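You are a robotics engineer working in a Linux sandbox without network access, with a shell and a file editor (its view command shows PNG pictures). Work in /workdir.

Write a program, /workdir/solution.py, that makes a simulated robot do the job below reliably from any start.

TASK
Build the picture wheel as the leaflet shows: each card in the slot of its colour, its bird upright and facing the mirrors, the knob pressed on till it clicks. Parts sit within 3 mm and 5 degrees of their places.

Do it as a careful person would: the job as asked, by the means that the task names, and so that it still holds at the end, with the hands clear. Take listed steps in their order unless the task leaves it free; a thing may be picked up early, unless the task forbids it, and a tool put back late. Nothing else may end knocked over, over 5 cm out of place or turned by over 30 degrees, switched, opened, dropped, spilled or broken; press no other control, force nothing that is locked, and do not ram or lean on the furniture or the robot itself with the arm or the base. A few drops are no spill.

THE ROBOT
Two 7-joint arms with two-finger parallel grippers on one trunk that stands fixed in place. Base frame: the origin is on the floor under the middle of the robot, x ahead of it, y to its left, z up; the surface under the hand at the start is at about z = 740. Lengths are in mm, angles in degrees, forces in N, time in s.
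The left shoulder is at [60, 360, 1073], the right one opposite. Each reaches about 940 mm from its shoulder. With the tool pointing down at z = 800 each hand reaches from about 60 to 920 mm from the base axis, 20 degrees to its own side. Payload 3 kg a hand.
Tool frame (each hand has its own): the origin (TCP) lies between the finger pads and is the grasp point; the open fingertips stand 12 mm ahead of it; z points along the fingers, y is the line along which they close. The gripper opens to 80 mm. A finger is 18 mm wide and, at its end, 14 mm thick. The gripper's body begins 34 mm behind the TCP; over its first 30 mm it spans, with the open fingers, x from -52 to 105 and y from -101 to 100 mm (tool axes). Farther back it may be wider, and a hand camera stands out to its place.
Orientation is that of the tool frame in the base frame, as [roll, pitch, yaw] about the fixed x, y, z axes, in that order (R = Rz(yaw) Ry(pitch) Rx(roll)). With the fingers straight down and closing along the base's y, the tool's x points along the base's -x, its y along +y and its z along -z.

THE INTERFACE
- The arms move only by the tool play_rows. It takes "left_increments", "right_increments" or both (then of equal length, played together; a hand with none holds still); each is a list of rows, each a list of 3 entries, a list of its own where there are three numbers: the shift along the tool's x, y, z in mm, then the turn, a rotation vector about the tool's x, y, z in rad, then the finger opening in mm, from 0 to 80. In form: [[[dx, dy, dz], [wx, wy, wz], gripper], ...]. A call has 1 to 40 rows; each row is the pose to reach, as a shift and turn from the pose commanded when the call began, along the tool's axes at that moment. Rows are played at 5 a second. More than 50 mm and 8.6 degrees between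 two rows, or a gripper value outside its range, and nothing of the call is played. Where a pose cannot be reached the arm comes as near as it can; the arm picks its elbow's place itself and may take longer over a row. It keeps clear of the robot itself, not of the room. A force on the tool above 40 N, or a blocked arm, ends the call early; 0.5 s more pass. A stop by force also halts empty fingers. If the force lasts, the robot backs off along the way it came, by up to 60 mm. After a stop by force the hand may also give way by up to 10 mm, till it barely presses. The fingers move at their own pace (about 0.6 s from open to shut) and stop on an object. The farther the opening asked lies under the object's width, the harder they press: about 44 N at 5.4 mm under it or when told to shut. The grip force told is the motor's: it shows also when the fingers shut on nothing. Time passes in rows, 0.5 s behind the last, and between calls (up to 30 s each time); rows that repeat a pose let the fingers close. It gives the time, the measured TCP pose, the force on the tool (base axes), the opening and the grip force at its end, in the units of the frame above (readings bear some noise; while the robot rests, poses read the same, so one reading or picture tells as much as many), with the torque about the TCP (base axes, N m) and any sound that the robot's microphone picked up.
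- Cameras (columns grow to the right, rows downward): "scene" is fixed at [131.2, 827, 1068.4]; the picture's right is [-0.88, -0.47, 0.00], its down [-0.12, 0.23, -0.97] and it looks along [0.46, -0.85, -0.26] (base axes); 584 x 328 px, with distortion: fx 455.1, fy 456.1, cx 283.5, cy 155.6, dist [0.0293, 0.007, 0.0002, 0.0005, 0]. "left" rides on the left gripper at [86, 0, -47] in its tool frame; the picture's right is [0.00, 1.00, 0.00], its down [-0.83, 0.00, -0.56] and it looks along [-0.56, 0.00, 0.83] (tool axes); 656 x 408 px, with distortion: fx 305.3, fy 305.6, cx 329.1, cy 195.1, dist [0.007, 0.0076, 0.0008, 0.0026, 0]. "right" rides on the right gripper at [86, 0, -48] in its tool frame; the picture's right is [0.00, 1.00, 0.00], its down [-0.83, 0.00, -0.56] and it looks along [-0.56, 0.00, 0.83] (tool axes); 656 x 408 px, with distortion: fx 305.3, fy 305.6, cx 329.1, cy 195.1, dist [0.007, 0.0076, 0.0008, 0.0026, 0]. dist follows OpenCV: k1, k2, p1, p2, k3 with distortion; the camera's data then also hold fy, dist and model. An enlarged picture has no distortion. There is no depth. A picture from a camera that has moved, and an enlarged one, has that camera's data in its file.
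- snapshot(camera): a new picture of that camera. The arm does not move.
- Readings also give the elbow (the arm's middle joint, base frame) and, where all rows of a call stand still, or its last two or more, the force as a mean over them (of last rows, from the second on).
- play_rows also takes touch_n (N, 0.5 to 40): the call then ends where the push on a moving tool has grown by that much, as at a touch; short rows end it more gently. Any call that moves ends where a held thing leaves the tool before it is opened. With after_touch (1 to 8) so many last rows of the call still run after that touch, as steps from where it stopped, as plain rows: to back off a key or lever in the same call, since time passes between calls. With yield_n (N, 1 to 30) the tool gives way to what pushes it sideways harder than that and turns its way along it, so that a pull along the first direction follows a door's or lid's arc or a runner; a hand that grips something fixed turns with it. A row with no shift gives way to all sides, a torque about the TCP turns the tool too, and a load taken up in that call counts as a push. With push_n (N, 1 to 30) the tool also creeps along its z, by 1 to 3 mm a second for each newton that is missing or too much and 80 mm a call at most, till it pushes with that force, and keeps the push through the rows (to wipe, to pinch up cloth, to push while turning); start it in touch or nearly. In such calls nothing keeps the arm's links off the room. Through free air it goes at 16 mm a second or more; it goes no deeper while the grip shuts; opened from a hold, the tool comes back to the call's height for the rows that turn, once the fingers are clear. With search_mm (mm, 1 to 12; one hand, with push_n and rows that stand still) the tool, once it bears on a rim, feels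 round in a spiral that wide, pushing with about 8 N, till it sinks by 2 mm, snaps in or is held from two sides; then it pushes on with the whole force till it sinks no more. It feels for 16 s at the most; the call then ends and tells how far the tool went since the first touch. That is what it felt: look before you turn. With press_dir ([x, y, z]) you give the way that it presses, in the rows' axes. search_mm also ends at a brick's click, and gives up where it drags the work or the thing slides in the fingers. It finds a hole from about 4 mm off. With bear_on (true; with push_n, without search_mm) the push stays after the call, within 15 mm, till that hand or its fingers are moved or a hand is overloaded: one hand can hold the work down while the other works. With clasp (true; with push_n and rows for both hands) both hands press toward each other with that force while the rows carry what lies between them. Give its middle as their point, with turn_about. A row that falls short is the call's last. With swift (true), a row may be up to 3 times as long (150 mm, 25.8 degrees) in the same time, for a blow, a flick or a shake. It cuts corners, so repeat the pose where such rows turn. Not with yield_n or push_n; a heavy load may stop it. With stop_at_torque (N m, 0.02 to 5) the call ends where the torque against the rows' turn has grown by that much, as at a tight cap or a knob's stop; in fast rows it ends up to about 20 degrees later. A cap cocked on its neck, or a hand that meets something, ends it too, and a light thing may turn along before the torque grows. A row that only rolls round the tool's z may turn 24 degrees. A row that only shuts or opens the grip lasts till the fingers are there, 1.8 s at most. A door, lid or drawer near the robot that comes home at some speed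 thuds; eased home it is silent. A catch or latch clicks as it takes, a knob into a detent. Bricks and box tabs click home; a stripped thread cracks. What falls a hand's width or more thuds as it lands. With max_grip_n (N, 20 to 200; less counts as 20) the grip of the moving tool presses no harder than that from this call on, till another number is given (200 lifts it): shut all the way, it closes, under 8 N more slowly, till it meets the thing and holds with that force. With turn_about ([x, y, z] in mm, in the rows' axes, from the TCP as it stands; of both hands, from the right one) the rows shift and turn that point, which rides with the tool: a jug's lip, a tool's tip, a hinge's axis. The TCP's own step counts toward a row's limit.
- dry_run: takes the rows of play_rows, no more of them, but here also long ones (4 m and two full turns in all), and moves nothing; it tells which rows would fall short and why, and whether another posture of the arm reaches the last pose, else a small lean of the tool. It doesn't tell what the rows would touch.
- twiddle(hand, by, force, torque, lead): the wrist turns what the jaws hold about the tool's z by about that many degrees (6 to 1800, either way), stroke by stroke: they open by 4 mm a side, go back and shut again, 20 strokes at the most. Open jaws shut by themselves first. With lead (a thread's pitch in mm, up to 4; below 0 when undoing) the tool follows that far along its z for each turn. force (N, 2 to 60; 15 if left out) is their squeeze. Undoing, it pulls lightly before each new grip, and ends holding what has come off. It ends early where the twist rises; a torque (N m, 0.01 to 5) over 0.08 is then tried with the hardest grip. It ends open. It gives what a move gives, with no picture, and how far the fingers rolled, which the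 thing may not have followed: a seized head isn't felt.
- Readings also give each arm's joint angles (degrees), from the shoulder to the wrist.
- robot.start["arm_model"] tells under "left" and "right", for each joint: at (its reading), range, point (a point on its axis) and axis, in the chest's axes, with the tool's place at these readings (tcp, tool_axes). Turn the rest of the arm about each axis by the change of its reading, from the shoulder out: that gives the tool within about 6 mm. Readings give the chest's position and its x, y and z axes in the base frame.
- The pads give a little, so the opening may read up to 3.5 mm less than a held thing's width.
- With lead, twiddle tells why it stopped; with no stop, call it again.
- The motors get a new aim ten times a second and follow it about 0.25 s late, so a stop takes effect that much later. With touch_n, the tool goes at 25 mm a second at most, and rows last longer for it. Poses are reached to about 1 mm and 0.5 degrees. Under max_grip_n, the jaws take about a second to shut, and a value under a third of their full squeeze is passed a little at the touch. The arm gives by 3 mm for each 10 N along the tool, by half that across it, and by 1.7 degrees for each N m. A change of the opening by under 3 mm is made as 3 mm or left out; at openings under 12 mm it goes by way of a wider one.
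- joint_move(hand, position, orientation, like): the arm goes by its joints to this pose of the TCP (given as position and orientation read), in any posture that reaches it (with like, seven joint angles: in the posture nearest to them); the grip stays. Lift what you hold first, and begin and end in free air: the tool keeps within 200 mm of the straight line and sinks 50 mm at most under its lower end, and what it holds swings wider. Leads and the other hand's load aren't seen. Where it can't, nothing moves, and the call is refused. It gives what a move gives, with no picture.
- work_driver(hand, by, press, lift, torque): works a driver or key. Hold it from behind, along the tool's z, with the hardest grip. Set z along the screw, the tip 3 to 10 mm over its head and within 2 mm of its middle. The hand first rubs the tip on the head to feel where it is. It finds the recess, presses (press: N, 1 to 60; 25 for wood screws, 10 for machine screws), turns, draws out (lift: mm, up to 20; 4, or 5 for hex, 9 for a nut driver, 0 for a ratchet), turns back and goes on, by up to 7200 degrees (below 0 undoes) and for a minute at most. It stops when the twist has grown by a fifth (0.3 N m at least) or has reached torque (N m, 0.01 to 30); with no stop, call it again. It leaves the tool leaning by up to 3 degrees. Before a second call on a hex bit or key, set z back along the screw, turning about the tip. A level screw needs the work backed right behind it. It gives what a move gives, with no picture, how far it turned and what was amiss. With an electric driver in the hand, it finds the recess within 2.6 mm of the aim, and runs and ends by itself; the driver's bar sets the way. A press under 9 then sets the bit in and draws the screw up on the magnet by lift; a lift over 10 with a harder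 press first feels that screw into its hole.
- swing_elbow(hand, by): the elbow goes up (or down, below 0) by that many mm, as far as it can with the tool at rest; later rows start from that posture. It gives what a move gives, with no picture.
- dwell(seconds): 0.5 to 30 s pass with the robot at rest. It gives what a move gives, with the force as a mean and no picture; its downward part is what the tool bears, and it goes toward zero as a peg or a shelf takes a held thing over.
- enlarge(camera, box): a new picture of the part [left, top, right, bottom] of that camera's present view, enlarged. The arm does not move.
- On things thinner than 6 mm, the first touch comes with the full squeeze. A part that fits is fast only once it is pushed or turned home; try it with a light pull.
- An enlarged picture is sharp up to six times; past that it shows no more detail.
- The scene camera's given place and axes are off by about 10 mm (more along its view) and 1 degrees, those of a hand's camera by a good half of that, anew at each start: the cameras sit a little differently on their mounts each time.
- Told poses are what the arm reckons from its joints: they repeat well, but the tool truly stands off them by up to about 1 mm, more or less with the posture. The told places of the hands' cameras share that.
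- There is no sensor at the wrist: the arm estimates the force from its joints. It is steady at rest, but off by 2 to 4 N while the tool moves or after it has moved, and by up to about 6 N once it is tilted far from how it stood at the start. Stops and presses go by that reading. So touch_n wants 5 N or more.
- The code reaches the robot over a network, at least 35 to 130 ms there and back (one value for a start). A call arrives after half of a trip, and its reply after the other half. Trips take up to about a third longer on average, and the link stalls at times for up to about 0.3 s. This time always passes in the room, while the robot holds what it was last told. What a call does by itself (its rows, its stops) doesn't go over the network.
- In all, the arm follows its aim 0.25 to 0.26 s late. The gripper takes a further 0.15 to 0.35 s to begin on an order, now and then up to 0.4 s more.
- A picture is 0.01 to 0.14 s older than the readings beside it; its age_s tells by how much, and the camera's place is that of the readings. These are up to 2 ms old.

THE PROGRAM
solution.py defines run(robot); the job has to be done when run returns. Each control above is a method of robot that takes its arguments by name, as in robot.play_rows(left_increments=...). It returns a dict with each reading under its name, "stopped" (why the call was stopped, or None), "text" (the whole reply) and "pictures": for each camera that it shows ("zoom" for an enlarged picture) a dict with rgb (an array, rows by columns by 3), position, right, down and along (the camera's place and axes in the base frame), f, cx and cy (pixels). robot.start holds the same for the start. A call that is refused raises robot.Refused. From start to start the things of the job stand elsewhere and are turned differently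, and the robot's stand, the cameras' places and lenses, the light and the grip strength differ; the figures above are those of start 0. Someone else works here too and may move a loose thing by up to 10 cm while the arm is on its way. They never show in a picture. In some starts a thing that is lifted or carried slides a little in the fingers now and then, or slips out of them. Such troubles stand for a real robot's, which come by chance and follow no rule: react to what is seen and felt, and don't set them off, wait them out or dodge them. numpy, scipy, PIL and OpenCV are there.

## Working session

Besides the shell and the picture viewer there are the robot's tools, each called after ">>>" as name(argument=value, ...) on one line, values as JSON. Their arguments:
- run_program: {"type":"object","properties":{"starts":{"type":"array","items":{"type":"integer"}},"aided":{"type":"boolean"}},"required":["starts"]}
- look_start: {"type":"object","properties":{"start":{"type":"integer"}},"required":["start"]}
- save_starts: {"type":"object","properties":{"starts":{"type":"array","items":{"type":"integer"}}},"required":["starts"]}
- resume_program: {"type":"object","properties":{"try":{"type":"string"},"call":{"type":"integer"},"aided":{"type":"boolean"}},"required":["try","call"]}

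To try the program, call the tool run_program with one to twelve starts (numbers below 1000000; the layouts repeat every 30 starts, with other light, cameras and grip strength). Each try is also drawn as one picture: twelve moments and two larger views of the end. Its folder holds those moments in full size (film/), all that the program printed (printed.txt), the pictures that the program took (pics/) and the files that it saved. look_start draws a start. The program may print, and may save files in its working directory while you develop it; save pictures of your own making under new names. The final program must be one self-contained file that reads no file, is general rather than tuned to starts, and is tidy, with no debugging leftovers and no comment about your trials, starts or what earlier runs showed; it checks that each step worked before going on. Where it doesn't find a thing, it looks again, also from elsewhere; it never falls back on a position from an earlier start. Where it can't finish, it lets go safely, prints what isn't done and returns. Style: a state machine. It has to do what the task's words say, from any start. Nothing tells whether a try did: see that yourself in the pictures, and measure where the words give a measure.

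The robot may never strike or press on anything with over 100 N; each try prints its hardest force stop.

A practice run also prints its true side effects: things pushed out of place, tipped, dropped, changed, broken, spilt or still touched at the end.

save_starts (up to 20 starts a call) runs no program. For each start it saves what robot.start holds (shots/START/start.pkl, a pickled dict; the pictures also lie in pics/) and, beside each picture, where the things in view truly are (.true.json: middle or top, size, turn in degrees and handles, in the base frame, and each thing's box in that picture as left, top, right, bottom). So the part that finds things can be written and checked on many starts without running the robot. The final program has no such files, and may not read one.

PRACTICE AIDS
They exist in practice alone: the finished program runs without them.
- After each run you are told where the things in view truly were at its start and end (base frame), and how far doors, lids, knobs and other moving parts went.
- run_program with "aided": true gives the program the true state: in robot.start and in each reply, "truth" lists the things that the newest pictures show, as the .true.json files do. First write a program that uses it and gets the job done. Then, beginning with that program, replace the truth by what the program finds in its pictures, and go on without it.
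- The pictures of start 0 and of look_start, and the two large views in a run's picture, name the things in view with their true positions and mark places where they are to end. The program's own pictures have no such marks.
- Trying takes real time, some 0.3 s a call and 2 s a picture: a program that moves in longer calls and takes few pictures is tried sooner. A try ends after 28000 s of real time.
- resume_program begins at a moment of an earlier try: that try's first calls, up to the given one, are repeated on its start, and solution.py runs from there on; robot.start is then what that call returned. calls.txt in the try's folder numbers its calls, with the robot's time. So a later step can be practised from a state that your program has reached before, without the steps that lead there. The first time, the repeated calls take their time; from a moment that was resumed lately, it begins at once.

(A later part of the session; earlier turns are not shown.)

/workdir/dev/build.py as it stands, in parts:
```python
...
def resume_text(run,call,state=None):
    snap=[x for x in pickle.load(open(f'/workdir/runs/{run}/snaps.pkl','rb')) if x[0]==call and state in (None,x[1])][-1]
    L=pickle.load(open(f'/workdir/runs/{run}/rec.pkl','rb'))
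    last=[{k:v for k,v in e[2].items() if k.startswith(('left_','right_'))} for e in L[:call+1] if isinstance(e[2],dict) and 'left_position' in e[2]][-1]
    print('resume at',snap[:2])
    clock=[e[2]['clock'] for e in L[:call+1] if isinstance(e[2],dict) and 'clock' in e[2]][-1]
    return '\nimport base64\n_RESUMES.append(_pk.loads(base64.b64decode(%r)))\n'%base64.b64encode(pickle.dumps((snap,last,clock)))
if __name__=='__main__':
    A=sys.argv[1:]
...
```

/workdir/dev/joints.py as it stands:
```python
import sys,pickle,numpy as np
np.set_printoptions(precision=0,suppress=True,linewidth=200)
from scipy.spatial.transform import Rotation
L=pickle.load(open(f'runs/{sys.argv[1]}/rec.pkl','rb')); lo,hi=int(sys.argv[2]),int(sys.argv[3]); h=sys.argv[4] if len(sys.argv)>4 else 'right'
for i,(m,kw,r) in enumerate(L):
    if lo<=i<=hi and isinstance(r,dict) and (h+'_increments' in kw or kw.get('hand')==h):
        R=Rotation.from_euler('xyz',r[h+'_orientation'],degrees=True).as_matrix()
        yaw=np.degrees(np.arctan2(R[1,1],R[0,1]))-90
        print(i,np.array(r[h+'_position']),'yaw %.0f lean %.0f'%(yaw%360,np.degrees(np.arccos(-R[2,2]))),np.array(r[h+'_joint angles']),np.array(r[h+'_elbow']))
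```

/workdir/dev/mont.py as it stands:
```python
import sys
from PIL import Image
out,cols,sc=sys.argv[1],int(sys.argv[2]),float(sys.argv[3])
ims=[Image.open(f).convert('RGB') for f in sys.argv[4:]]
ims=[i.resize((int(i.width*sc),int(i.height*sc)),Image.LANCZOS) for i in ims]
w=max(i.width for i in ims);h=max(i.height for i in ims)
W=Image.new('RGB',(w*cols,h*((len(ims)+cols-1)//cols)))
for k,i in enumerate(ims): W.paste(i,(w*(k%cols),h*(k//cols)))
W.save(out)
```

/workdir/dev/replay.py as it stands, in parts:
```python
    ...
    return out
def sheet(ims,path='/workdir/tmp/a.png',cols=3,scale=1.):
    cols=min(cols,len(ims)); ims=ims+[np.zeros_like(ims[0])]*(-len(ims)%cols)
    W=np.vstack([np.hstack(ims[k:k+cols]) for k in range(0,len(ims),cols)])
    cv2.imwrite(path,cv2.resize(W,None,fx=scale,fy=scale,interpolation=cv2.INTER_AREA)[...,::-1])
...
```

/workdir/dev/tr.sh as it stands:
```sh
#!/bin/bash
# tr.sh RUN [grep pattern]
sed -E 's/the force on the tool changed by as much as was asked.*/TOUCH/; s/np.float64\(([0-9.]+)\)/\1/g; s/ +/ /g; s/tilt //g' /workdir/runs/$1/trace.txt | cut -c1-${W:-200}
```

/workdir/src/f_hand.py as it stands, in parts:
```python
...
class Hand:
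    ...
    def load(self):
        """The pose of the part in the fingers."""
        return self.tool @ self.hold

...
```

```bash
cd /workdir && W=150 dev/tr.sh 024_start9 | head -14; W=150 dev/tr.sh 024_start27 | grep -E "measure (orange|teal)" | head -40 | cut -c1-70 | paste - - ; python - <<'EOF'
import pickle
for s in (9,27,1):
    L=pickle.load(open(f'/workdir/runs/024_start{s}/rec.pkl','rb'))
    print(s,[(i,e[1]['camera'][0],e[1]['box'][2]-e[1]['box'][0]) for i,e in enumerate(L[:150]) if e[0]=='enlarge' and (e[1]['box'][2]-e[1]['box'][0]>330 or s==9 and i<50)])
EOF
ls runs/024_start1/pics | head -5
```

```text
[survey foot] #0 t=0
 elbow right [21.6, 0.9, 36.4, 132.9, -0.6, 46.5, 103.8] -> [21.6, 0.9, 36.4, 132.9, -0.6, 46.5, 103.8]
 elbow right [19.0, -4.9, 33.1, 137.0, 3.9, 47.0, 49.2] -> [41.2, -4.1, 11.0, 136.9, 1.3, 47.0, 51.1]
 calibrated right [ 91.6 2.8 -52.5] [372.1 25.9 738.8] ERR [-0. -0. -0.7] 0/0 q 0.96
 elbow left [22.5, -7.4, 32.6, 141.9, 5.6, 44.5, 96.0] -> [28.8, -7.0, 26.3, 141.9, 4.3, 44.4, 96.9]
 calibrated left [ 86.4 3.7 -48.2] [372.1 25.4 738.3] ERR [ 0.1 -0.6 -1.2] 0/0 q 0.95
[locate bearing] #29 t=50
 measure bearing False [ 618.4 -115. 770.3] q 0.00
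 measure bearing False [ 533.7 -557.1 732.8] q 0.93
 measure bearing False [614.4 499.8 752.7] q 0.25
 measure bearing False [723.9 539.4 757.1] q 0.13
 measure bearing False [360.7 341.9 751.9] q 0.71
 measure bearing False [647.3 471.2 751.2] q 0.17
 measure bearing False [361.6 342.6 749.8] q 0.45
 measure orange False [ 277.1 -205.1 747.4] q 0.89	 measure orange False [ 283.8 -301.4 747.3] q 0.08
 measure orange False [285.7 371.7 747.3] q 0.17	 measure orange False [ 268.3 -417.7 747.4] q 0.00
 measure orange False [ 254.1 -274.8 747.4] q 0.00	 measure orange False [ 246.4 -421.7 747.4] q 0.06
 measure orange False [ 268.3 -416.5 747.4] q 0.57	 measure orange False [ 268.7 -257.5 747.4] q 0.57
 measure orange False [ 246. -427.6 747.4] q 0.00	 measure orange False [ 269.3 -129.8 747.4] q 0.67
 measure orange False [ 267.7 -417.8 747.3] q 0.67	 measure orange False [ 246.4 -427.6 747.4] q 0.06
 measure orange False [ 268.9 -419. 747.4] q 0.07	 measure orange False [ 268.4 -259.5 747.4] q 0.07
 measure orange False [ 229.3 -361.4 747.4] q 0.00	 measure orange False [ 268.5 -254.4 747.4] q 0.07
 measure orange False [ 268. -416.7 747.4] q 0.07	 measure orange True [ 358.5 -240.5 747.3] ERR [-0.8 0.5 -0.8] 1/0 dya
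 measure teal False [ 354.5 -292. 747.3] q 0.78	 measure teal False [763.6 -20.7 747.2] q 0.12
 measure teal False [766.4 -14.8 747.3] q 0.13	 measure teal False [ 355.8 -300.4 747.4] q 0.64
 measure teal False [784.5 -6. 747.4] q 0.13	 measure teal False [ 771.4 -158.9 747.4] q 0.14
 measure teal False [767. -17.6 747.5] q 0.14	 measure teal False [ 768.5 -152.8 747.4] q 0.10
 measure teal False [ 356.4 -306.5 747.4] q 0.48	 measure teal False [784.9 -5.9 747.4] q 0.14
 measure teal False [785.6 -9.8 747.4] q 0.14	 measure teal False [ 771.9 -159.1 747.4] q 0.10
 measure teal False [786.6 -5.9 746.9] q 0.14	 measure teal False [767.3 -14.9 747.3] q 0.16
 measure teal False [ 356.7 -305.9 747.4] q 0.68	 measure teal False [785.1 -6.8 747.4] q 0.13
 measure teal False [786.4 -8.7 747.4] q 0.14	 measure teal False [ 771.9 -158.8 747.4] q 0.12
 measure teal False [766.1 -6. 747.4] q 0.15	 measure teal False [765.6 -6.5 747.4] q 0.17
 measure teal False [ 356.7 -312.9 747.4] q 0.55	 measure teal False [785. -6.5 747.4] q 0.13
9 [(2, 'l', 656), (4, 'r', 656), (7, 'r', 325), (11, 'r', 327), (15, 'r', 340), (17, 'r', 328), (21, 'l', 329), (25, 'l', 327), (27, 'l', 340), (29, 'l', 327), (32, 'l', 155), (34, 'l', 155), (36, 'l', 656), (38, 'l', 656), (40, 'l', 156), (42, 'l', 155), (44, 'l', 155), (46, 'l', 155), (48, 'l', 656), (54, 'l', 656), (60, 'l', 656), (70, 'l', 656), (80, 'l', 656), (82, 'l', 656), (92, 'l', 656), (100, 'l', 656), (106, 'l', 656), (116, 'l', 656), (126, 'l', 656), (134, 'l', 656), (144, 'l', 656)]
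27 [(2, 'l', 656), (4, 'r', 656), (19, 'r', 340), (31, 'l', 339), (48, 'l', 440), (60, 'l', 373), (62, 'l', 371), (64, 'l', 656), (70, 'l', 656), (85, 'l', 410), (90, 'r', 433), (98, 'r', 492), (104, 'r', 558), (125, 'r', 551), (139, 'r', 656), (149, 'r', 656)]
1 [(2, 'l', 656), (4, 'r', 656), (17, 'r', 340), (31, 'l', 339), (48, 'l', 480), (59, 'l', 372), (61, 'l', 371), (63, 'l', 656), (69, 'l', 656), (80, 'l', 409), (85, 'r', 432), (91, 'r', 528), (99, 'r', 584), (118, 'r', 347), (127, 'r', 585), (141, 'r', 656)]
000_left.json
000_left.png
000_right.json
000_right.png
000_scene.json
```

```bash
cd /workdir && cat > dev/moved.py <<'EOF'
"""moved.py NNN..: things that moved while no hand was near them, slides and slip-outs"""
import sys,glob,pickle,json,numpy as np
for n in sys.argv[1:]:
  for d in sorted(glob.glob(f'/workdir/runs/{n}_start*'),key=lambda x:int(x.split('start')[-1])):
    L=pickle.load(open(d+'/rec.pkl','rb')); first={}; near=set(); out=[]
    for i,(m,kw,r) in enumerate(L):
        if not isinstance(r,dict): continue
        for t in r.get('truth') or []:
            c=np.array(t['centre']); k=t['name']; first.setdefault(k,c)
            if 'left_position' in r and min(np.linalg.norm(c-r[h+'_position']) for h in ('left','right'))<35 and 'foot' not in k: near.add(k)
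            if k not in near and np.linalg.norm(c-first[k])>12: out.append(f'#{i} {k} {first[k]}->{c}'); near.add(k)
        if 'left the tool' in r.get('text',''): out.append(f'#{i} SLIP {r["left_position" if "left_increments" in kw else "right_position"]}')
    if out: print(d.split('/')[-1],*out)
EOF
python dev/moved.py 010 012 015 024; grep -h "load moved [3-9]\|load moved [1-9][0-9]" runs/024*/trace.txt | cut -c1-90 | head -30; python dev/sum.py 024 | grep "=="
```

```text
010_start0 #332 SLIP [554.7, -207.7, 823.2]
015_start0 #640 SLIP [461.7, -106.4, 1046.4]
024_start10 #13 walnut wheel foot [662.   4. 799.]->[732.  22. 799.]
024_start14 #96 mirror drum [ 797. -109.  778.]->[820. -62. 773.]
  load moved 3.8 hold [-1.1 -0.1 50.7] lean 0.3 REL [ 0.4 -0.3 -0.2] q [0.97, 0.95]
  load moved 5.3 hold [-0.   0.3 30.3] lean 0.5 REL [-0.1  0.7  0.4] q [0.74, 0.95]
  load moved 5.7 hold [ 0.3  0.2 52.5] lean 1.4 REL [-0.3 -1.4 -0.8] q [0.93, 0.9]
  load moved 3.1 hold [-1.3  0.8 49.6] lean 0.7 REL [-1.   0.9 -0.4] q [0.91, 0.77]
== 024_start1 t=712 cards off 401.3 yaw 165 tilt 0 | drum 0 z817 | knob z759 | elbow 30 short 0 feel 0 setdown 0 str 0 tw 0
== 024_start5 t=624 cards off 0.9 yaw 0 tilt 0 | drum 1 z817 | knob z861 | elbow 6 short 0 feel 1 setdown 0 str 0 tw 1
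== 024_start6 t=644 cards off 1.3 yaw 1 tilt 0 | drum 1 z817 | knob z861 | elbow 10 short 0 feel 3 setdown 0 str 0 tw 1
== 024_start7 t=702 cards off 1.5 yaw 1 tilt 0 | drum 0 z817 | knob z861 | elbow 7 short 0 feel 2 setdown 0 str 1 tw 2
== 024_start9 t=905 cards off 300.4 yaw 167 tilt 0 | drum 13 z777 | knob z759 | elbow 14 short 0 feel 0 setdown 0 str 0 tw 0
== 024_start10 t=282 cards off 503.9 yaw 159 tilt 0 | drum 0 z817 | knob z751 | elbow 4 short 20 feel 0 setdown 1 str 0 tw 0
== 024_start11 t=633 cards off 2.0 yaw 1 tilt 0 | drum 0 z817 | knob z861 | elbow 7 short 0 feel 2 setdown 0 str 2 tw 1
== 024_start12 t=784 cards off 1.2 yaw 1 tilt 0 | drum -1 z817 | knob z861 | elbow 8 short 0 feel 2 setdown 0 str 1 tw 2
== 024_start14 t=227 cards off 303.2 yaw 161 tilt 0 | drum -15 z771 | knob z751 | elbow 0 short 18 feel 0 setdown 0 str 0 tw 0
== 024_start19 t=692 cards off 1.3 yaw 1 tilt 0 | drum 2 z817 | knob z861 | elbow 3 short 0 feel 2 setdown 0 str 1 tw 1
== 024_start26 t=617 cards off 2.0 yaw 1 tilt 0 | drum 1 z817 | knob z751 | elbow 6 short 22 feel 0 setdown 1 str 1 tw 1
== 024_start27 t=923 cards off 448.4 yaw 68 tilt 6 | drum 0 z817 | knob z751 | elbow 12 short 3 feel 0 setdown 0 str 0 tw 1
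```

```bash
cd /workdir && cat > dev/pic.py <<'EOF'
"""pic.py RUN calls.. -> tmp/a.png with the zoom pictures of these calls"""
import sys,pickle,glob,os,cv2,numpy as np
def pics(run):
    L=pickle.load(open(f'/workdir/runs/{run}/rec.pkl','rb'))
    fs=sorted(glob.glob(f'/workdir/runs/{run}/pics/*_zoom.png'),key=lambda f:int(os.path.basename(f).split('_')[0]))
    idx=[i for i,e in enumerate(L) if e[0]=='enlarge' and not isinstance(e[2],str)]
    return dict(zip(idx,fs[len(fs)-len(idx):])),L
if __name__=='__main__':
    ims=[]
    for a in sys.argv[1:]:
        if '_' in a: P,_=pics(a); continue
        c=min(P,key=lambda k:abs(k-int(a))); im=cv2.resize(cv2.imread(P[c]),(656,408)); cv2.putText(im,str(c),(5,20),0,.6,(0,255,255),2); ims.append(im)
    cols=2 if len(ims) in (2,4) else min(3,len(ims)); ims+=[np.zeros_like(ims[0])]*(-len(ims)%cols)
    W=np.vstack([np.hstack(ims[k:k+cols]) for k in range(0,len(ims),cols)]); s=1 if cols<3 else .75
    cv2.imwrite('/workdir/tmp/a.png',cv2.resize(W,None,fx=s,fy=s,interpolation=cv2.INTER_AREA))
EOF
python dev/pic.py 024_start1 4 85 024_start27 4 90; cat tmp/chk.py | head -30
```

```text
import sys,pickle,numpy as np
sys.path.insert(0,'dev'); import replay
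for s in (0,3,4,8,14,19,26,27):
    run=f'runs/015_start{s}'; S=pickle.load(open(run+'/snaps.pkl','rb')); L=pickle.load(open(run+'/rec.pkl','rb'))
    T={}
    for e in L[:110]:
        if isinstance(e[2],dict):
            for t in e[2].get('truth') or []: T.setdefault(t['name'],t)
    d=[x for x in S if x[1]=='grasp' and x[2]['job']['name']=='drum'][0][2]
    lf=d['leaflet']; t=T.get('picture wheel leaflet')
    P=None if lf is None else (lf[0][[0,1]]@lf[1][:3,:3].T+lf[1][:3,3])[:,:2].round()
    err={n:round(float(np.linalg.norm(a[:2,3]-T[n+' bird card']['centre'][:2]))) for n,a in d['scene']['at'].items() if n+' bird card' in T}
    print(s,'leaflet',None if P is None else P.tolist(),t and (t['centre'],t['yaw'],t['size']),'cards',len(err),{k:v for k,v in err.items() if v>6},[n for n in('knob',) if n not in d['scene']['at']])
```

View /workdir/tmp/a.png

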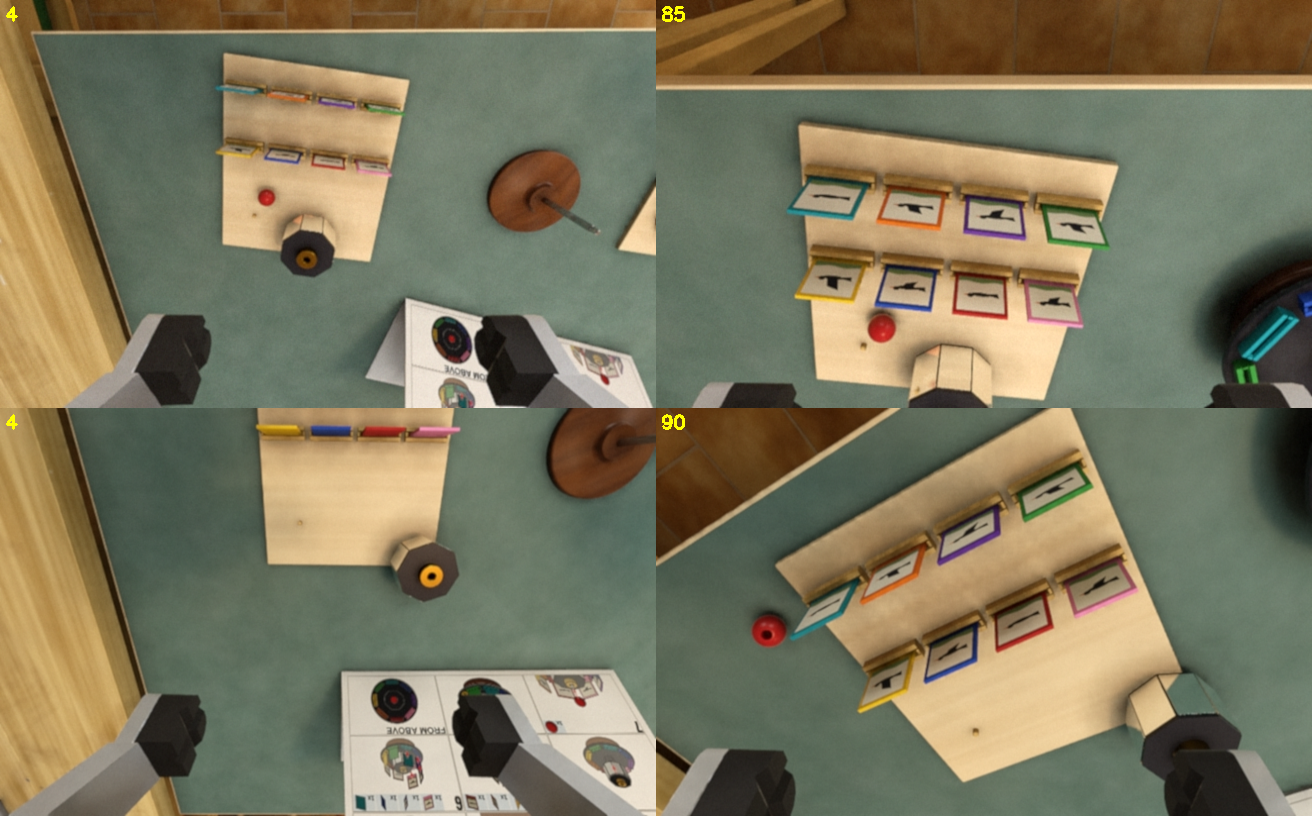

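```bash
cd /workdir && python dev/joints.py 024_start26 368 385 right; python - <<'EOF'
import pickle
for r,c in (('024_start26',383),('024_start27',143)):
    L=pickle.load(open(f'/workdir/runs/{r}/rec.pkl','rb'))
    print([l for l in L[c][2]['text'].split('\n') if 'reach' in l])
EOF
for r in 024_start5 024_start7 024_start12 024_start19; do W=150 dev/tr.sh $r | grep -E "meeting|took.* 2[123]\.|TROUBLE"; done
```

```text
368 [ 400. -342.  757.] yaw 350 lean 30 [ 10.  22.  -8. 144.  13.  44.   0.] [ 256. -337. 1334.]
369 [ 400. -342.  757.] yaw 350 lean 30 [ 10.  22.  -8. 144.  13.  44.   0.] [ 256. -337. 1334.]
370 [ 400. -342.  783.] yaw 350 lean 30 [ 10.  18.  -9. 145.  11.  47.   2.] [ 234. -341. 1349.]
371 [491. -96. 959.] yaw 142 lean 59 [ -69.   60.   86.  148. -149.   33.   -6.] [ 235. -589. 1226.]
372 [481.  -8. 992.] yaw 181 lean 75 [ -42.   67.   67.  116. -138.  -26.  -39.] [ 338. -505. 1165.]
379 [482.  -8. 992.] yaw 181 lean 75 [ -41.   67.   67.  116. -138.  -26.  -38.] [ 338. -503. 1167.]
380 [ 481.  -76. 1010.] yaw 181 lean 75 [ -50.   62.   68.  119. -141.  -33.  -35.] [ 306. -538. 1192.]
383 [ 480.  -75. 1008.] yaw 180 lean 54 [ -46.   45.   71.  114. -162.  -33.   -1.] [ 286. -479. 1277.]
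384 [ 479.  -74. 1008.] yaw 180 lean 52 [ -44.   43.   70.  114. -162.  -33.    0.] [ 283. -469. 1285.]
['right hand out of reach, approached as far as the arm can: row 5 (row 5: joint 5, 6 at its end (1 is at the shoulder); short by 2.0 mm and 8.0 degrees)']
['right hand out of reach, approached as far as the arm can: row 20 (row 20: the arm would meet the other arm; short by 22.0 mm and 5.0 degrees)']
 took right 2.3 [-0.5, 0.6, 1.1] [46.5, 22.9, -15.4, 137.7, 16.6, 20.7, -73.9]
 took right 23.0 [-1.8, -0.6, -0.8] [-0.6, 32.2, 5.1, 126.1, -39.3, 28.2, -50.0]
 took left 29.8 [1.2, -0.1, 1.3] [17.9, 30.1, -10.9, 129.1, 13.4, 22.2, -42.8]
 took right 2.3 [-0.4, -1.2, -0.1] [30.2, 21.0, -7.1, 140.2, 6.5, 19.3, -72.6]
 TROUBLE the yellow did not go in #190 q [0.9, 0.89]
 took right 2.3 [-1.2, 0.2, 0.0] [47.7, 23.7, -17.6, 136.1, 17.4, 21.9, -73.9]
 took right 22.1 [-2.1, -1.0, 0.3] [5.4, 40.1, -1.5, 110.9, 2.3, 28.9, 7.5]
 took right 2.4 [1.1, -0.2, 2.8] [14.5, 26.0, -6.1, 130.7, 5.8, 23.0, -92.0]
 TROUBLE the fingers met something on their way to the knob #404 q [0.98]
 TROUBLE the fingers met something on their way to the knob #422 q [0.95]
 took right 22.1 [0.2, 1.0, 1.8] [33.5, 30.4, -8.2, 129.8, 12.7, 20.3, -0.6]
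 took left 26.6 [-0.4, 1.5, -1.4] [8.2, 31.4, -1.6, 127.9, 1.3, 21.0, -81.1]
 TROUBLE the orange is not where it was #168 q [0.35]
 TROUBLE the orange is not where it was #174 q [0.3]
 took right 2.6 [0.0, -0.2, 3.9] [0.9, 25.3, 1.4, 132.1, -2.8, 21.6, -85.3]
 took right 2.6 [-0.4, -1.1, 1.7] [3.5, 25.5, -6.0, 131.2, 5.8, 23.6, -97.0]
 took right 22.7 [0.5, 0.1, 3.1] [-12.8, 59.9, 10.2, 72.8, -11.8, 48.3, -104.6]
```

```bash
cd /workdir && W=150 dev/tr.sh 024_start19 | awk '/\[locate orange/{f=1} f' | head -14; W=150 dev/tr.sh 024_start7 | awk '/\[aim yellow/{f=1} f' | head -16;  W=150 dev/tr.sh 024_start12 | awk '/\[locate knob/{f=1} f' | grep -v "hole\|elbow" | head -24; python dev/replay.py runs/024_start19 168 >/dev/null; cp tmp/a.png tmp/b.png; python dev/pic.py 024_start12 398 402; python dev/mont.py tmp/a.png 1 1 tmp/a.png tmp/b.png 2>&1 | tail -1
```

```text
[locate orange] #135 t=216
 measure orange False [ 459.9 -346.2 747.9] q 0.16
 measure orange False [ 249.3 -293.9 747.9] q 0.25
 measure orange False [ 440.7 -467.2 748. ] q 0.23
 measure orange False [471.7 110.1 748. ] q 0.10
 measure orange False [ 476.6 -492.5 748. ] q 0.16
 measure orange False [ 251.4 -323.1 748. ] q 0.24
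 measure orange True [ 585. -336.6 748.4] ERR [0.3 0.5 0.4] 1/0 dyaw -0.1 q 0.96
[grasp orange] #166 t=269
 grasp at [ 585.6 -336.4 795.4] yaw 90 lean 1
 TROUBLE the orange is not where it was #168 q [0.35]
[recover orange] #168 t=272
[locate orange] #168 t=272
 measure orange True [ 585.1 -336.4 748.4] ERR [0.4 0.6 0.4] 1/0 dyaw -0.1 q 0.94
[aim yellow] #179 t=288
 load moved 1.2 hold [ 0.8 -0. 46.8] lean 0.7 REL [ 0.1 -1.1 0.3] q [0.9, 0.89]
[insert yellow] #182 t=291
 lower left -0.2 F [-1.2, 0.8, -0.9]
 #188 right [493.4, -11.6, 837.6] F [-1.8, 0.7, 1.0] w 2.3 stopped in row 7 (right hand): TOUCH
 #189 right [493.3, -11.3, 837.6] F [-2.3, 0.1, 0.5] w 2.3 stopped in row 3 (right hand): TOUCH
 lower left 5.0 F [-2.3, 0.1, 0.5]
 TROUBLE the yellow did not go in #190 q [0.9, 0.89]
[recover yellow] #190 t=304
[aim yellow] #190 t=304
 load moved 5.7 hold [ 0.3 0.2 52.5] lean 1.4 REL [-0.3 -1.4 -0.8] q [0.93, 0.9]
 load moved 0.3 hold [ 0.6 0.1 52.4] lean 1.0 REL [-0.1 -1.4 -0.5] q [0.88, 0.89]
[insert yellow] #196 t=308
 lower left -0.7 F [-0.7, 1.3, 0.4]
 lower left 0.7 F [-2.3, 0.1, 0.9]
[check yellow] #201 t=317
[locate knob] #386 t=596
 measure knob True [ 540.1 -149.3 759.6] ERR [ 1.1 -0.3 0.6] 0/0 q 0.94
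[grasp knob] #397 t=622
 grasp at [ 540.1 -149.3 766.6] yaw 40 lean 0
 #403 right [541.1, -147.5, 769.5] F [-0.6, 0.5, 1.8] w 38.5 stopped in row 9 (right hand): TOUCH
 #404 right [541.2, -147.6, 769.3] F [-0.5, 0.3, 2.5] w 38.5 stopped in row 2 (right hand): TOUCH
 lower left 3.0 F [-0.5, 0.3, 2.5]
 TROUBLE the fingers met something on their way to the knob #404 q [0.98]
[recover knob] #404 t=637
[locate knob] #404 t=637
 measure knob True [ 540.3 -149.1 759.5] ERR [ 1.3 -0.1 0.5] 0/0 q 0.91
[grasp knob] #415 t=657
 grasp at [ 540.3 -149.1 766.5] yaw -215 lean 0
 #421 right [538.4, -148.1, 769.2] F [0.9, -2.0, 2.1] w 38.5 stopped in row 9 (right hand): TOUCH
 #422 right [538.4, -147.8, 769.3] F [1.3, -1.8, 1.0] w 38.4 stopped in row 1 (right hand): TOUCH
 lower left 3.1 F [1.3, -1.8, 1.0]
 TROUBLE the fingers met something on their way to the knob #422 q [0.95]
[recover knob] #422 t=672
[locate knob] #422 t=672
 measure knob True [ 540.1 -149. 759.4] ERR [1.1 0. 0.4] 0/0 q 0.93
[grasp knob] #433 t=695
 grasp at [ 540.1 -149. 766.4] yaw 15 lean 0
 lower left -0.5 F [1.1, 1.1, 2.7]
 took right 22.1 [0.2, 1.0, 1.8] [33.5, 30.4, -8.2, 129.8, 12.7, 20.3, -0.6]
```

View /workdir/tmp/a.png

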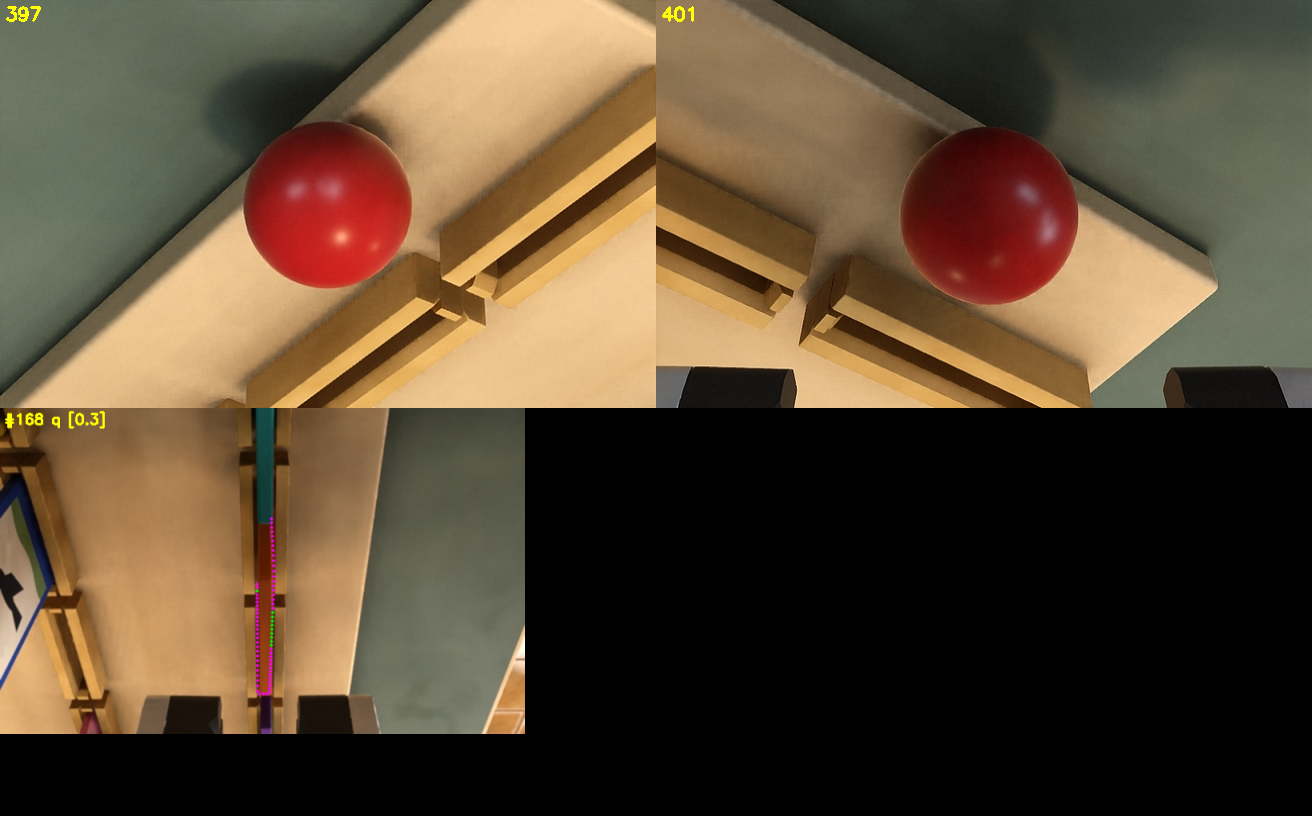

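```bash
cd /workdir && wc -l src/*.py && cat src/a_head.py src/b_models.py src/c_parts.py
```

```text
   91 src/a_head.py
   73 src/b_models.py
   75 src/c_parts.py
  252 src/d_fit.py
  150 src/e_find.py
  194 src/f_hand.py
  112 src/g_scene.py
  645 src/h_job.py
 1592 total
"""Builds the picture wheel: bearing, platter, mirror drum, eight bird cards and the knob.

Every part is found by its colour and then measured by fitting its outline to enlarged pictures of
the hand cameras, which calibrate themselves on the foot. The left hand threads on bearing and
platter, the right hand the rest, and whichever hand is free watches from the side. A state machine
takes the leaflet's steps in order and checks each in new pictures before it goes on.
Lengths are in mm and angles in degrees; a pose is a 4 x 4 matrix in the base frame.
"""
import contextlib
import itertools

import cv2
import numpy as np
from scipy.spatial import ConvexHull
from scipy.spatial.transform import Rotation

# ---------------------------------------------------------------- geometry

X, Y, Z = np.eye(3)


def unit(v):
    return np.asarray(v, float) / max(np.linalg.norm(v), 1e-9)


def turn(axis, degrees):
    return Rotation.from_rotvec(unit(axis) * np.radians(degrees)).as_matrix()


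def pose(place=(0, 0, 0), axes=np.eye(3)):
    matrix = np.eye(4)
    matrix[:3, :3], matrix[:3, 3] = axes, place
    return matrix


def inverse(matrix):
    return np.linalg.inv(matrix)


def carry(matrix, points):
    return np.asarray(points, float) @ matrix[:3, :3].T + matrix[:3, 3]


def shifted(matrix, by):
    return pose(matrix[:3, 3] + by, matrix[:3, :3])


def gap(a, b):
    """Distance between the origins of two poses."""
    return float(np.linalg.norm(a[:3, 3] - b[:3, 3]))


def twist(a, b):
    """Angle between the axes of two poses."""
    return float(np.degrees(Rotation.from_matrix(a[:3, :3].T @ b[:3, :3]).magnitude()))


def angle(a, b):
    return float(np.degrees(np.arccos(np.clip(unit(a) @ unit(b), -1, 1))))


def bearing_of(v):
    return float(np.degrees(np.arctan2(v[1], v[0])))


def toward(degrees):
    return turn(Z, degrees) @ X


def wrap(degrees, period=360.0):
    return (degrees + period / 2) % period - period / 2


def align(a, b):
    """The smallest rotation that takes direction a to direction b."""
    axis = np.cross(a, b)
    if np.linalg.norm(axis) < 1e-9:
        axis = np.cross(a, X if abs(unit(a)[0]) < 0.9 else Y)
    return turn(axis, angle(a, b))


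def tool_axes(yaw, pitch=0.0):
    """Fingers down with the camera facing yaw; a positive pitch swings the fingers that way."""
    return turn(Z, yaw) @ turn(Y, -pitch) @ np.diag([-1.0, 1.0, -1.0])


def yaw_of(tool):
    """The yaw that the tool has once it is swung upright the shortest way."""
    (x, y, z), across = tool[:3, 2], tool[:3, 1]
    return bearing_of(across[:2] + across[2] * np.array([x, y]) / max(1 - z, 1e-6)) - 90


# ---------------------------------------------------------------- what the parts look like

COLOURS = ("red", "orange", "yellow", "green", "teal", "blue", "purple", "pink")
HUES = dict(zip(COLOURS, ((1, 11), (23, 10), (47, 11), (115, 28), (181, 22), (223, 20), (276, 20), (330, 18))))


def logs(rgb):
    return np.log(np.asarray(rgb, np.float32) + 8)


def hue_and_strength(rgb):
    rgb = np.asarray(rgb, np.float32)
    red, green, blue = rgb[..., 0], rgb[..., 1], rgb[..., 2]
    hue = cv2.cvtColor(rgb.reshape(-1, 1, 3), cv2.COLOR_RGB2HSV)[:, 0, 0].reshape(red.shape)
    high, low = np.maximum(np.maximum(red, green), blue), np.minimum(np.minimum(red, green), blue)
    return hue, (high - low) / (high + 12)


def cue(name, rgb):
    """A measure that is about 1 higher on the named kind of surface than round it."""
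    if name in HUES:
        hue, strength = hue_and_strength(rgb)
        middle, width = HUES[name]
        weak = {"pink": 0.12, "orange": 0.55, "yellow": 0.55, "red": 0.45}.get(name, 0.3)
        return np.clip((strength - weak) / 0.18, 0, 1) * np.clip(1.6 - np.abs(wrap(hue - middle)) / width, 0, 1)
    if name in ("vivid", "pale"):
        return hue_and_strength(rgb)[1] * (4.0 if name == "vivid" else -6.0)
    log = logs(rgb)
    red, green, blue = log[..., 0], log[..., 1], log[..., 2]
    if name == "dark":
        return -(red + green + blue) * 0.8
    if name == "brass":
        return (green - blue) * 2.5
    return (red - green) * (3.5 if name == "wood" else 2.0)


class Shape:
    """A convex solid, or a one-sided flat patch, and the cue that marks its outline."""

    def __init__(self, points, mark=None, facing=None):
        self.points, self.mark, self.facing, self.cloud = np.asarray(points, float), mark, facing, None
        self.planes = None if facing is not None else np.unique(ConvexHull(self.points).equations.round(5), axis=0)
        self.centre = self.points.mean(axis=0)
        self.radius = np.linalg.norm(self.points - self.centre, axis=1).max()

    def moved(self, to, marked=True):
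        facing = None if self.facing is None else to[:3, :3] @ self.facing
        return Shape(carry(to, self.points), self.mark if marked else None, facing)


def ring(radius, z, sides=48):
    steps = (np.arange(sides) + 0.5) * 2 * np.pi / sides
    return np.column_stack([radius * np.cos(steps), radius * np.sin(steps), np.full(sides, z)])


def lathe(*profile, sides=48):
    return np.vstack([ring(radius, z, sides) for radius, z in profile])


def octagon(*profile):
    return lathe(*[(half / np.cos(np.pi / 8), z) for half, z in profile], sides=8)


def box(xs, ys, zs):
    return np.array([(x, y, z) for x in xs for y in ys for z in zs], float)


def sphere(radius, count=300):
    z = 1 - (2 * np.arange(count) + 1) / count
    around = np.arange(count) * np.pi * (3 - np.sqrt(5))
    return radius * np.column_stack([np.sqrt(1 - z * z) * np.cos(around), np.sqrt(1 - z * z) * np.sin(around), z])


# Each part's z is its axis. Bearing and knob have their origin in the middle, the others at the foot.
# A card's x points out of its picture, the knob's hole opens toward -z, and the red slot lies at +x.
TIP_HEIGHT, SLOT_RADIUS, DISC, SLOT_DEPTH, CARD_HEIGHT = 119.0, 70.0, 6.0, 9.0, 52.0
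SEAT = {"bearing": 35.0, "platter": 40.0, "drum": 46.0, "knob": 121.0}
UNDERSIDE = {"bearing": 5.0, "knob": 11.0}
BOARD = 8.0

TIP = Shape(lathe((3, 109), (3, 118), (2, TIP_HEIGHT), sides=24), "any")
SPINDLE = [Shape(lathe((4, 30), (4, 109), sides=24), "any"), TIP]
SLOTS = [pose(axes=turn(Z, -45 * k)) @ pose((SLOT_RADIUS, 0, DISC), turn(Z, 180)) for k in range(8)]
SLOT_BLOCK = box((-6.8, 6.8), (-23.5, 23.5), (0, SLOT_DEPTH))
HOLDER = Shape(box((-5.5, 5.5), (-23.5, 23.5), (0, SLOT_DEPTH)))
MODELS = {
    "foot": [Shape(lathe((59.8, 0), (60, 1), (60, 8), (55, 11.8)), "wood"), Shape(lathe((17, 12), (17, 30)))] + SPINDLE,
    "bearing": [Shape(lathe((13.4, -5), (14, -4.4), (14, 4.4), (13.4, 5)), "brass"),
                Shape(ring(5.4, 5, 32), "any", Z), Shape(ring(5.4, -5, 32), "any", -Z)],
    "platter": [Shape(lathe((85, 0), (85, 5), (84, DISC)), "dark"), Shape(octagon((15, DISC), (15, 28)))]
               + [Shape(carry(slot, SLOT_BLOCK), "vivid") for slot in SLOTS],
    "drum": [Shape(octagon((33.3, 2.5), (33.3, 46.5))), Shape(octagon((34.0, 47), (33.3, 50.5)), "dark"),
             Shape(lathe((12.9, 50.5), (12.9, 61.3), (12.2, 62)), "brass"), Shape(octagon((33.3, 0.2), (33.3, 2.3)), "any")],
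    "knob": [Shape(sphere(11.98), "ball")],
}
for _colour in COLOURS:
    MODELS[_colour] = [Shape(box((-1.5, 1.5), (-19.9, 19.9), (0.05, CARD_HEIGHT - 0.05)), _colour),
                       Shape(box((1.6,), (-17.15, 17.15), (12.9, 49.05)), "pale", X)]
MIDDLE = {"foot": 59.0, "bearing": 0.0, "platter": 10.0, "drum": 45.0, "knob": 0.0, **dict.fromkeys(COLOURS, 28.0)}
EXTENT = {"foot": 75.0, "bearing": 24.0, "platter": 92.0, "drum": 52.0, "knob": 21.0, **dict.fromkeys(COLOURS, 38.0)}

PALM = [Shape(box((-23, 23), (-102, 102), (-34, -100))), Shape(box((-53, -28), (-22, 22), (-44, -90))),
        Shape(box((66, 106), (-17, 17), (-29, -68))), Shape(box((20, 75), (-10, 10), (-46, -85))),
        Shape(lathe((52, -95), (60, -260), sides=8))]


def fingers(opening):
    inner = opening / 2
    pad = box((-9.5, 9.5), (inner - 0.3, inner + 14), (-9, 12))
    shank = np.vstack([box((-10.5, 10.5), (inner + 6, inner + 16), (-9,)), box((-12, 12), (inner + 6, inner + 32), (-34,))])
    return [Shape(points * (1, side, 1)) for side in (1, -1) for points in (pad, shank)]


def middle_of(name, at):
    return carry(at, Z * MIDDLE[name])


def lowest(shapes, at):
    return min(carry(at, shape.points)[:, 2].min() for shape in shapes)


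def cloud(shapes, at):
    """Points a few millimetres apart on the edges and faces of solid shapes."""
    parts = []
    for shape in shapes:
        if shape.planes is not None:
            if shape.cloud is None:
                corners = shape.points[ConvexHull(shape.points).simplices]
                steps = int(np.clip(np.ptp(shape.points, axis=0).max() / 4, 2, 60))
                mixes = np.array([(i, j, steps - i - j) for i in range(steps + 1) for j in range(steps + 1 - i)]) / steps
                points = np.vstack([shape.points, (mixes @ corners).reshape(-1, 3)])
                cell = max(3.0, np.ptp(shape.points, axis=0).max() / 35)
                shape.cloud = points[np.unique(np.round(points / cell), axis=0, return_index=True)[1]]
            parts.append(shape.cloud)
    return carry(at, np.vstack(parts))


def clearance(shapes, at, points):
    """Roughly how far these solids, at a pose, stay from a cloud of points."""
    local = carry(inverse(at), points)
    least = 50.0
    for shape in shapes:
        near = local[np.all((local > shape.points.min(axis=0) - 50) & (local < shape.points.max(axis=0) + 50), axis=1)]
        if len(near) and shape.planes is not None:
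            least = min(least, (near @ shape.planes[:, :3].T + shape.planes[:, 3]).max(axis=1).min())
    return least
```

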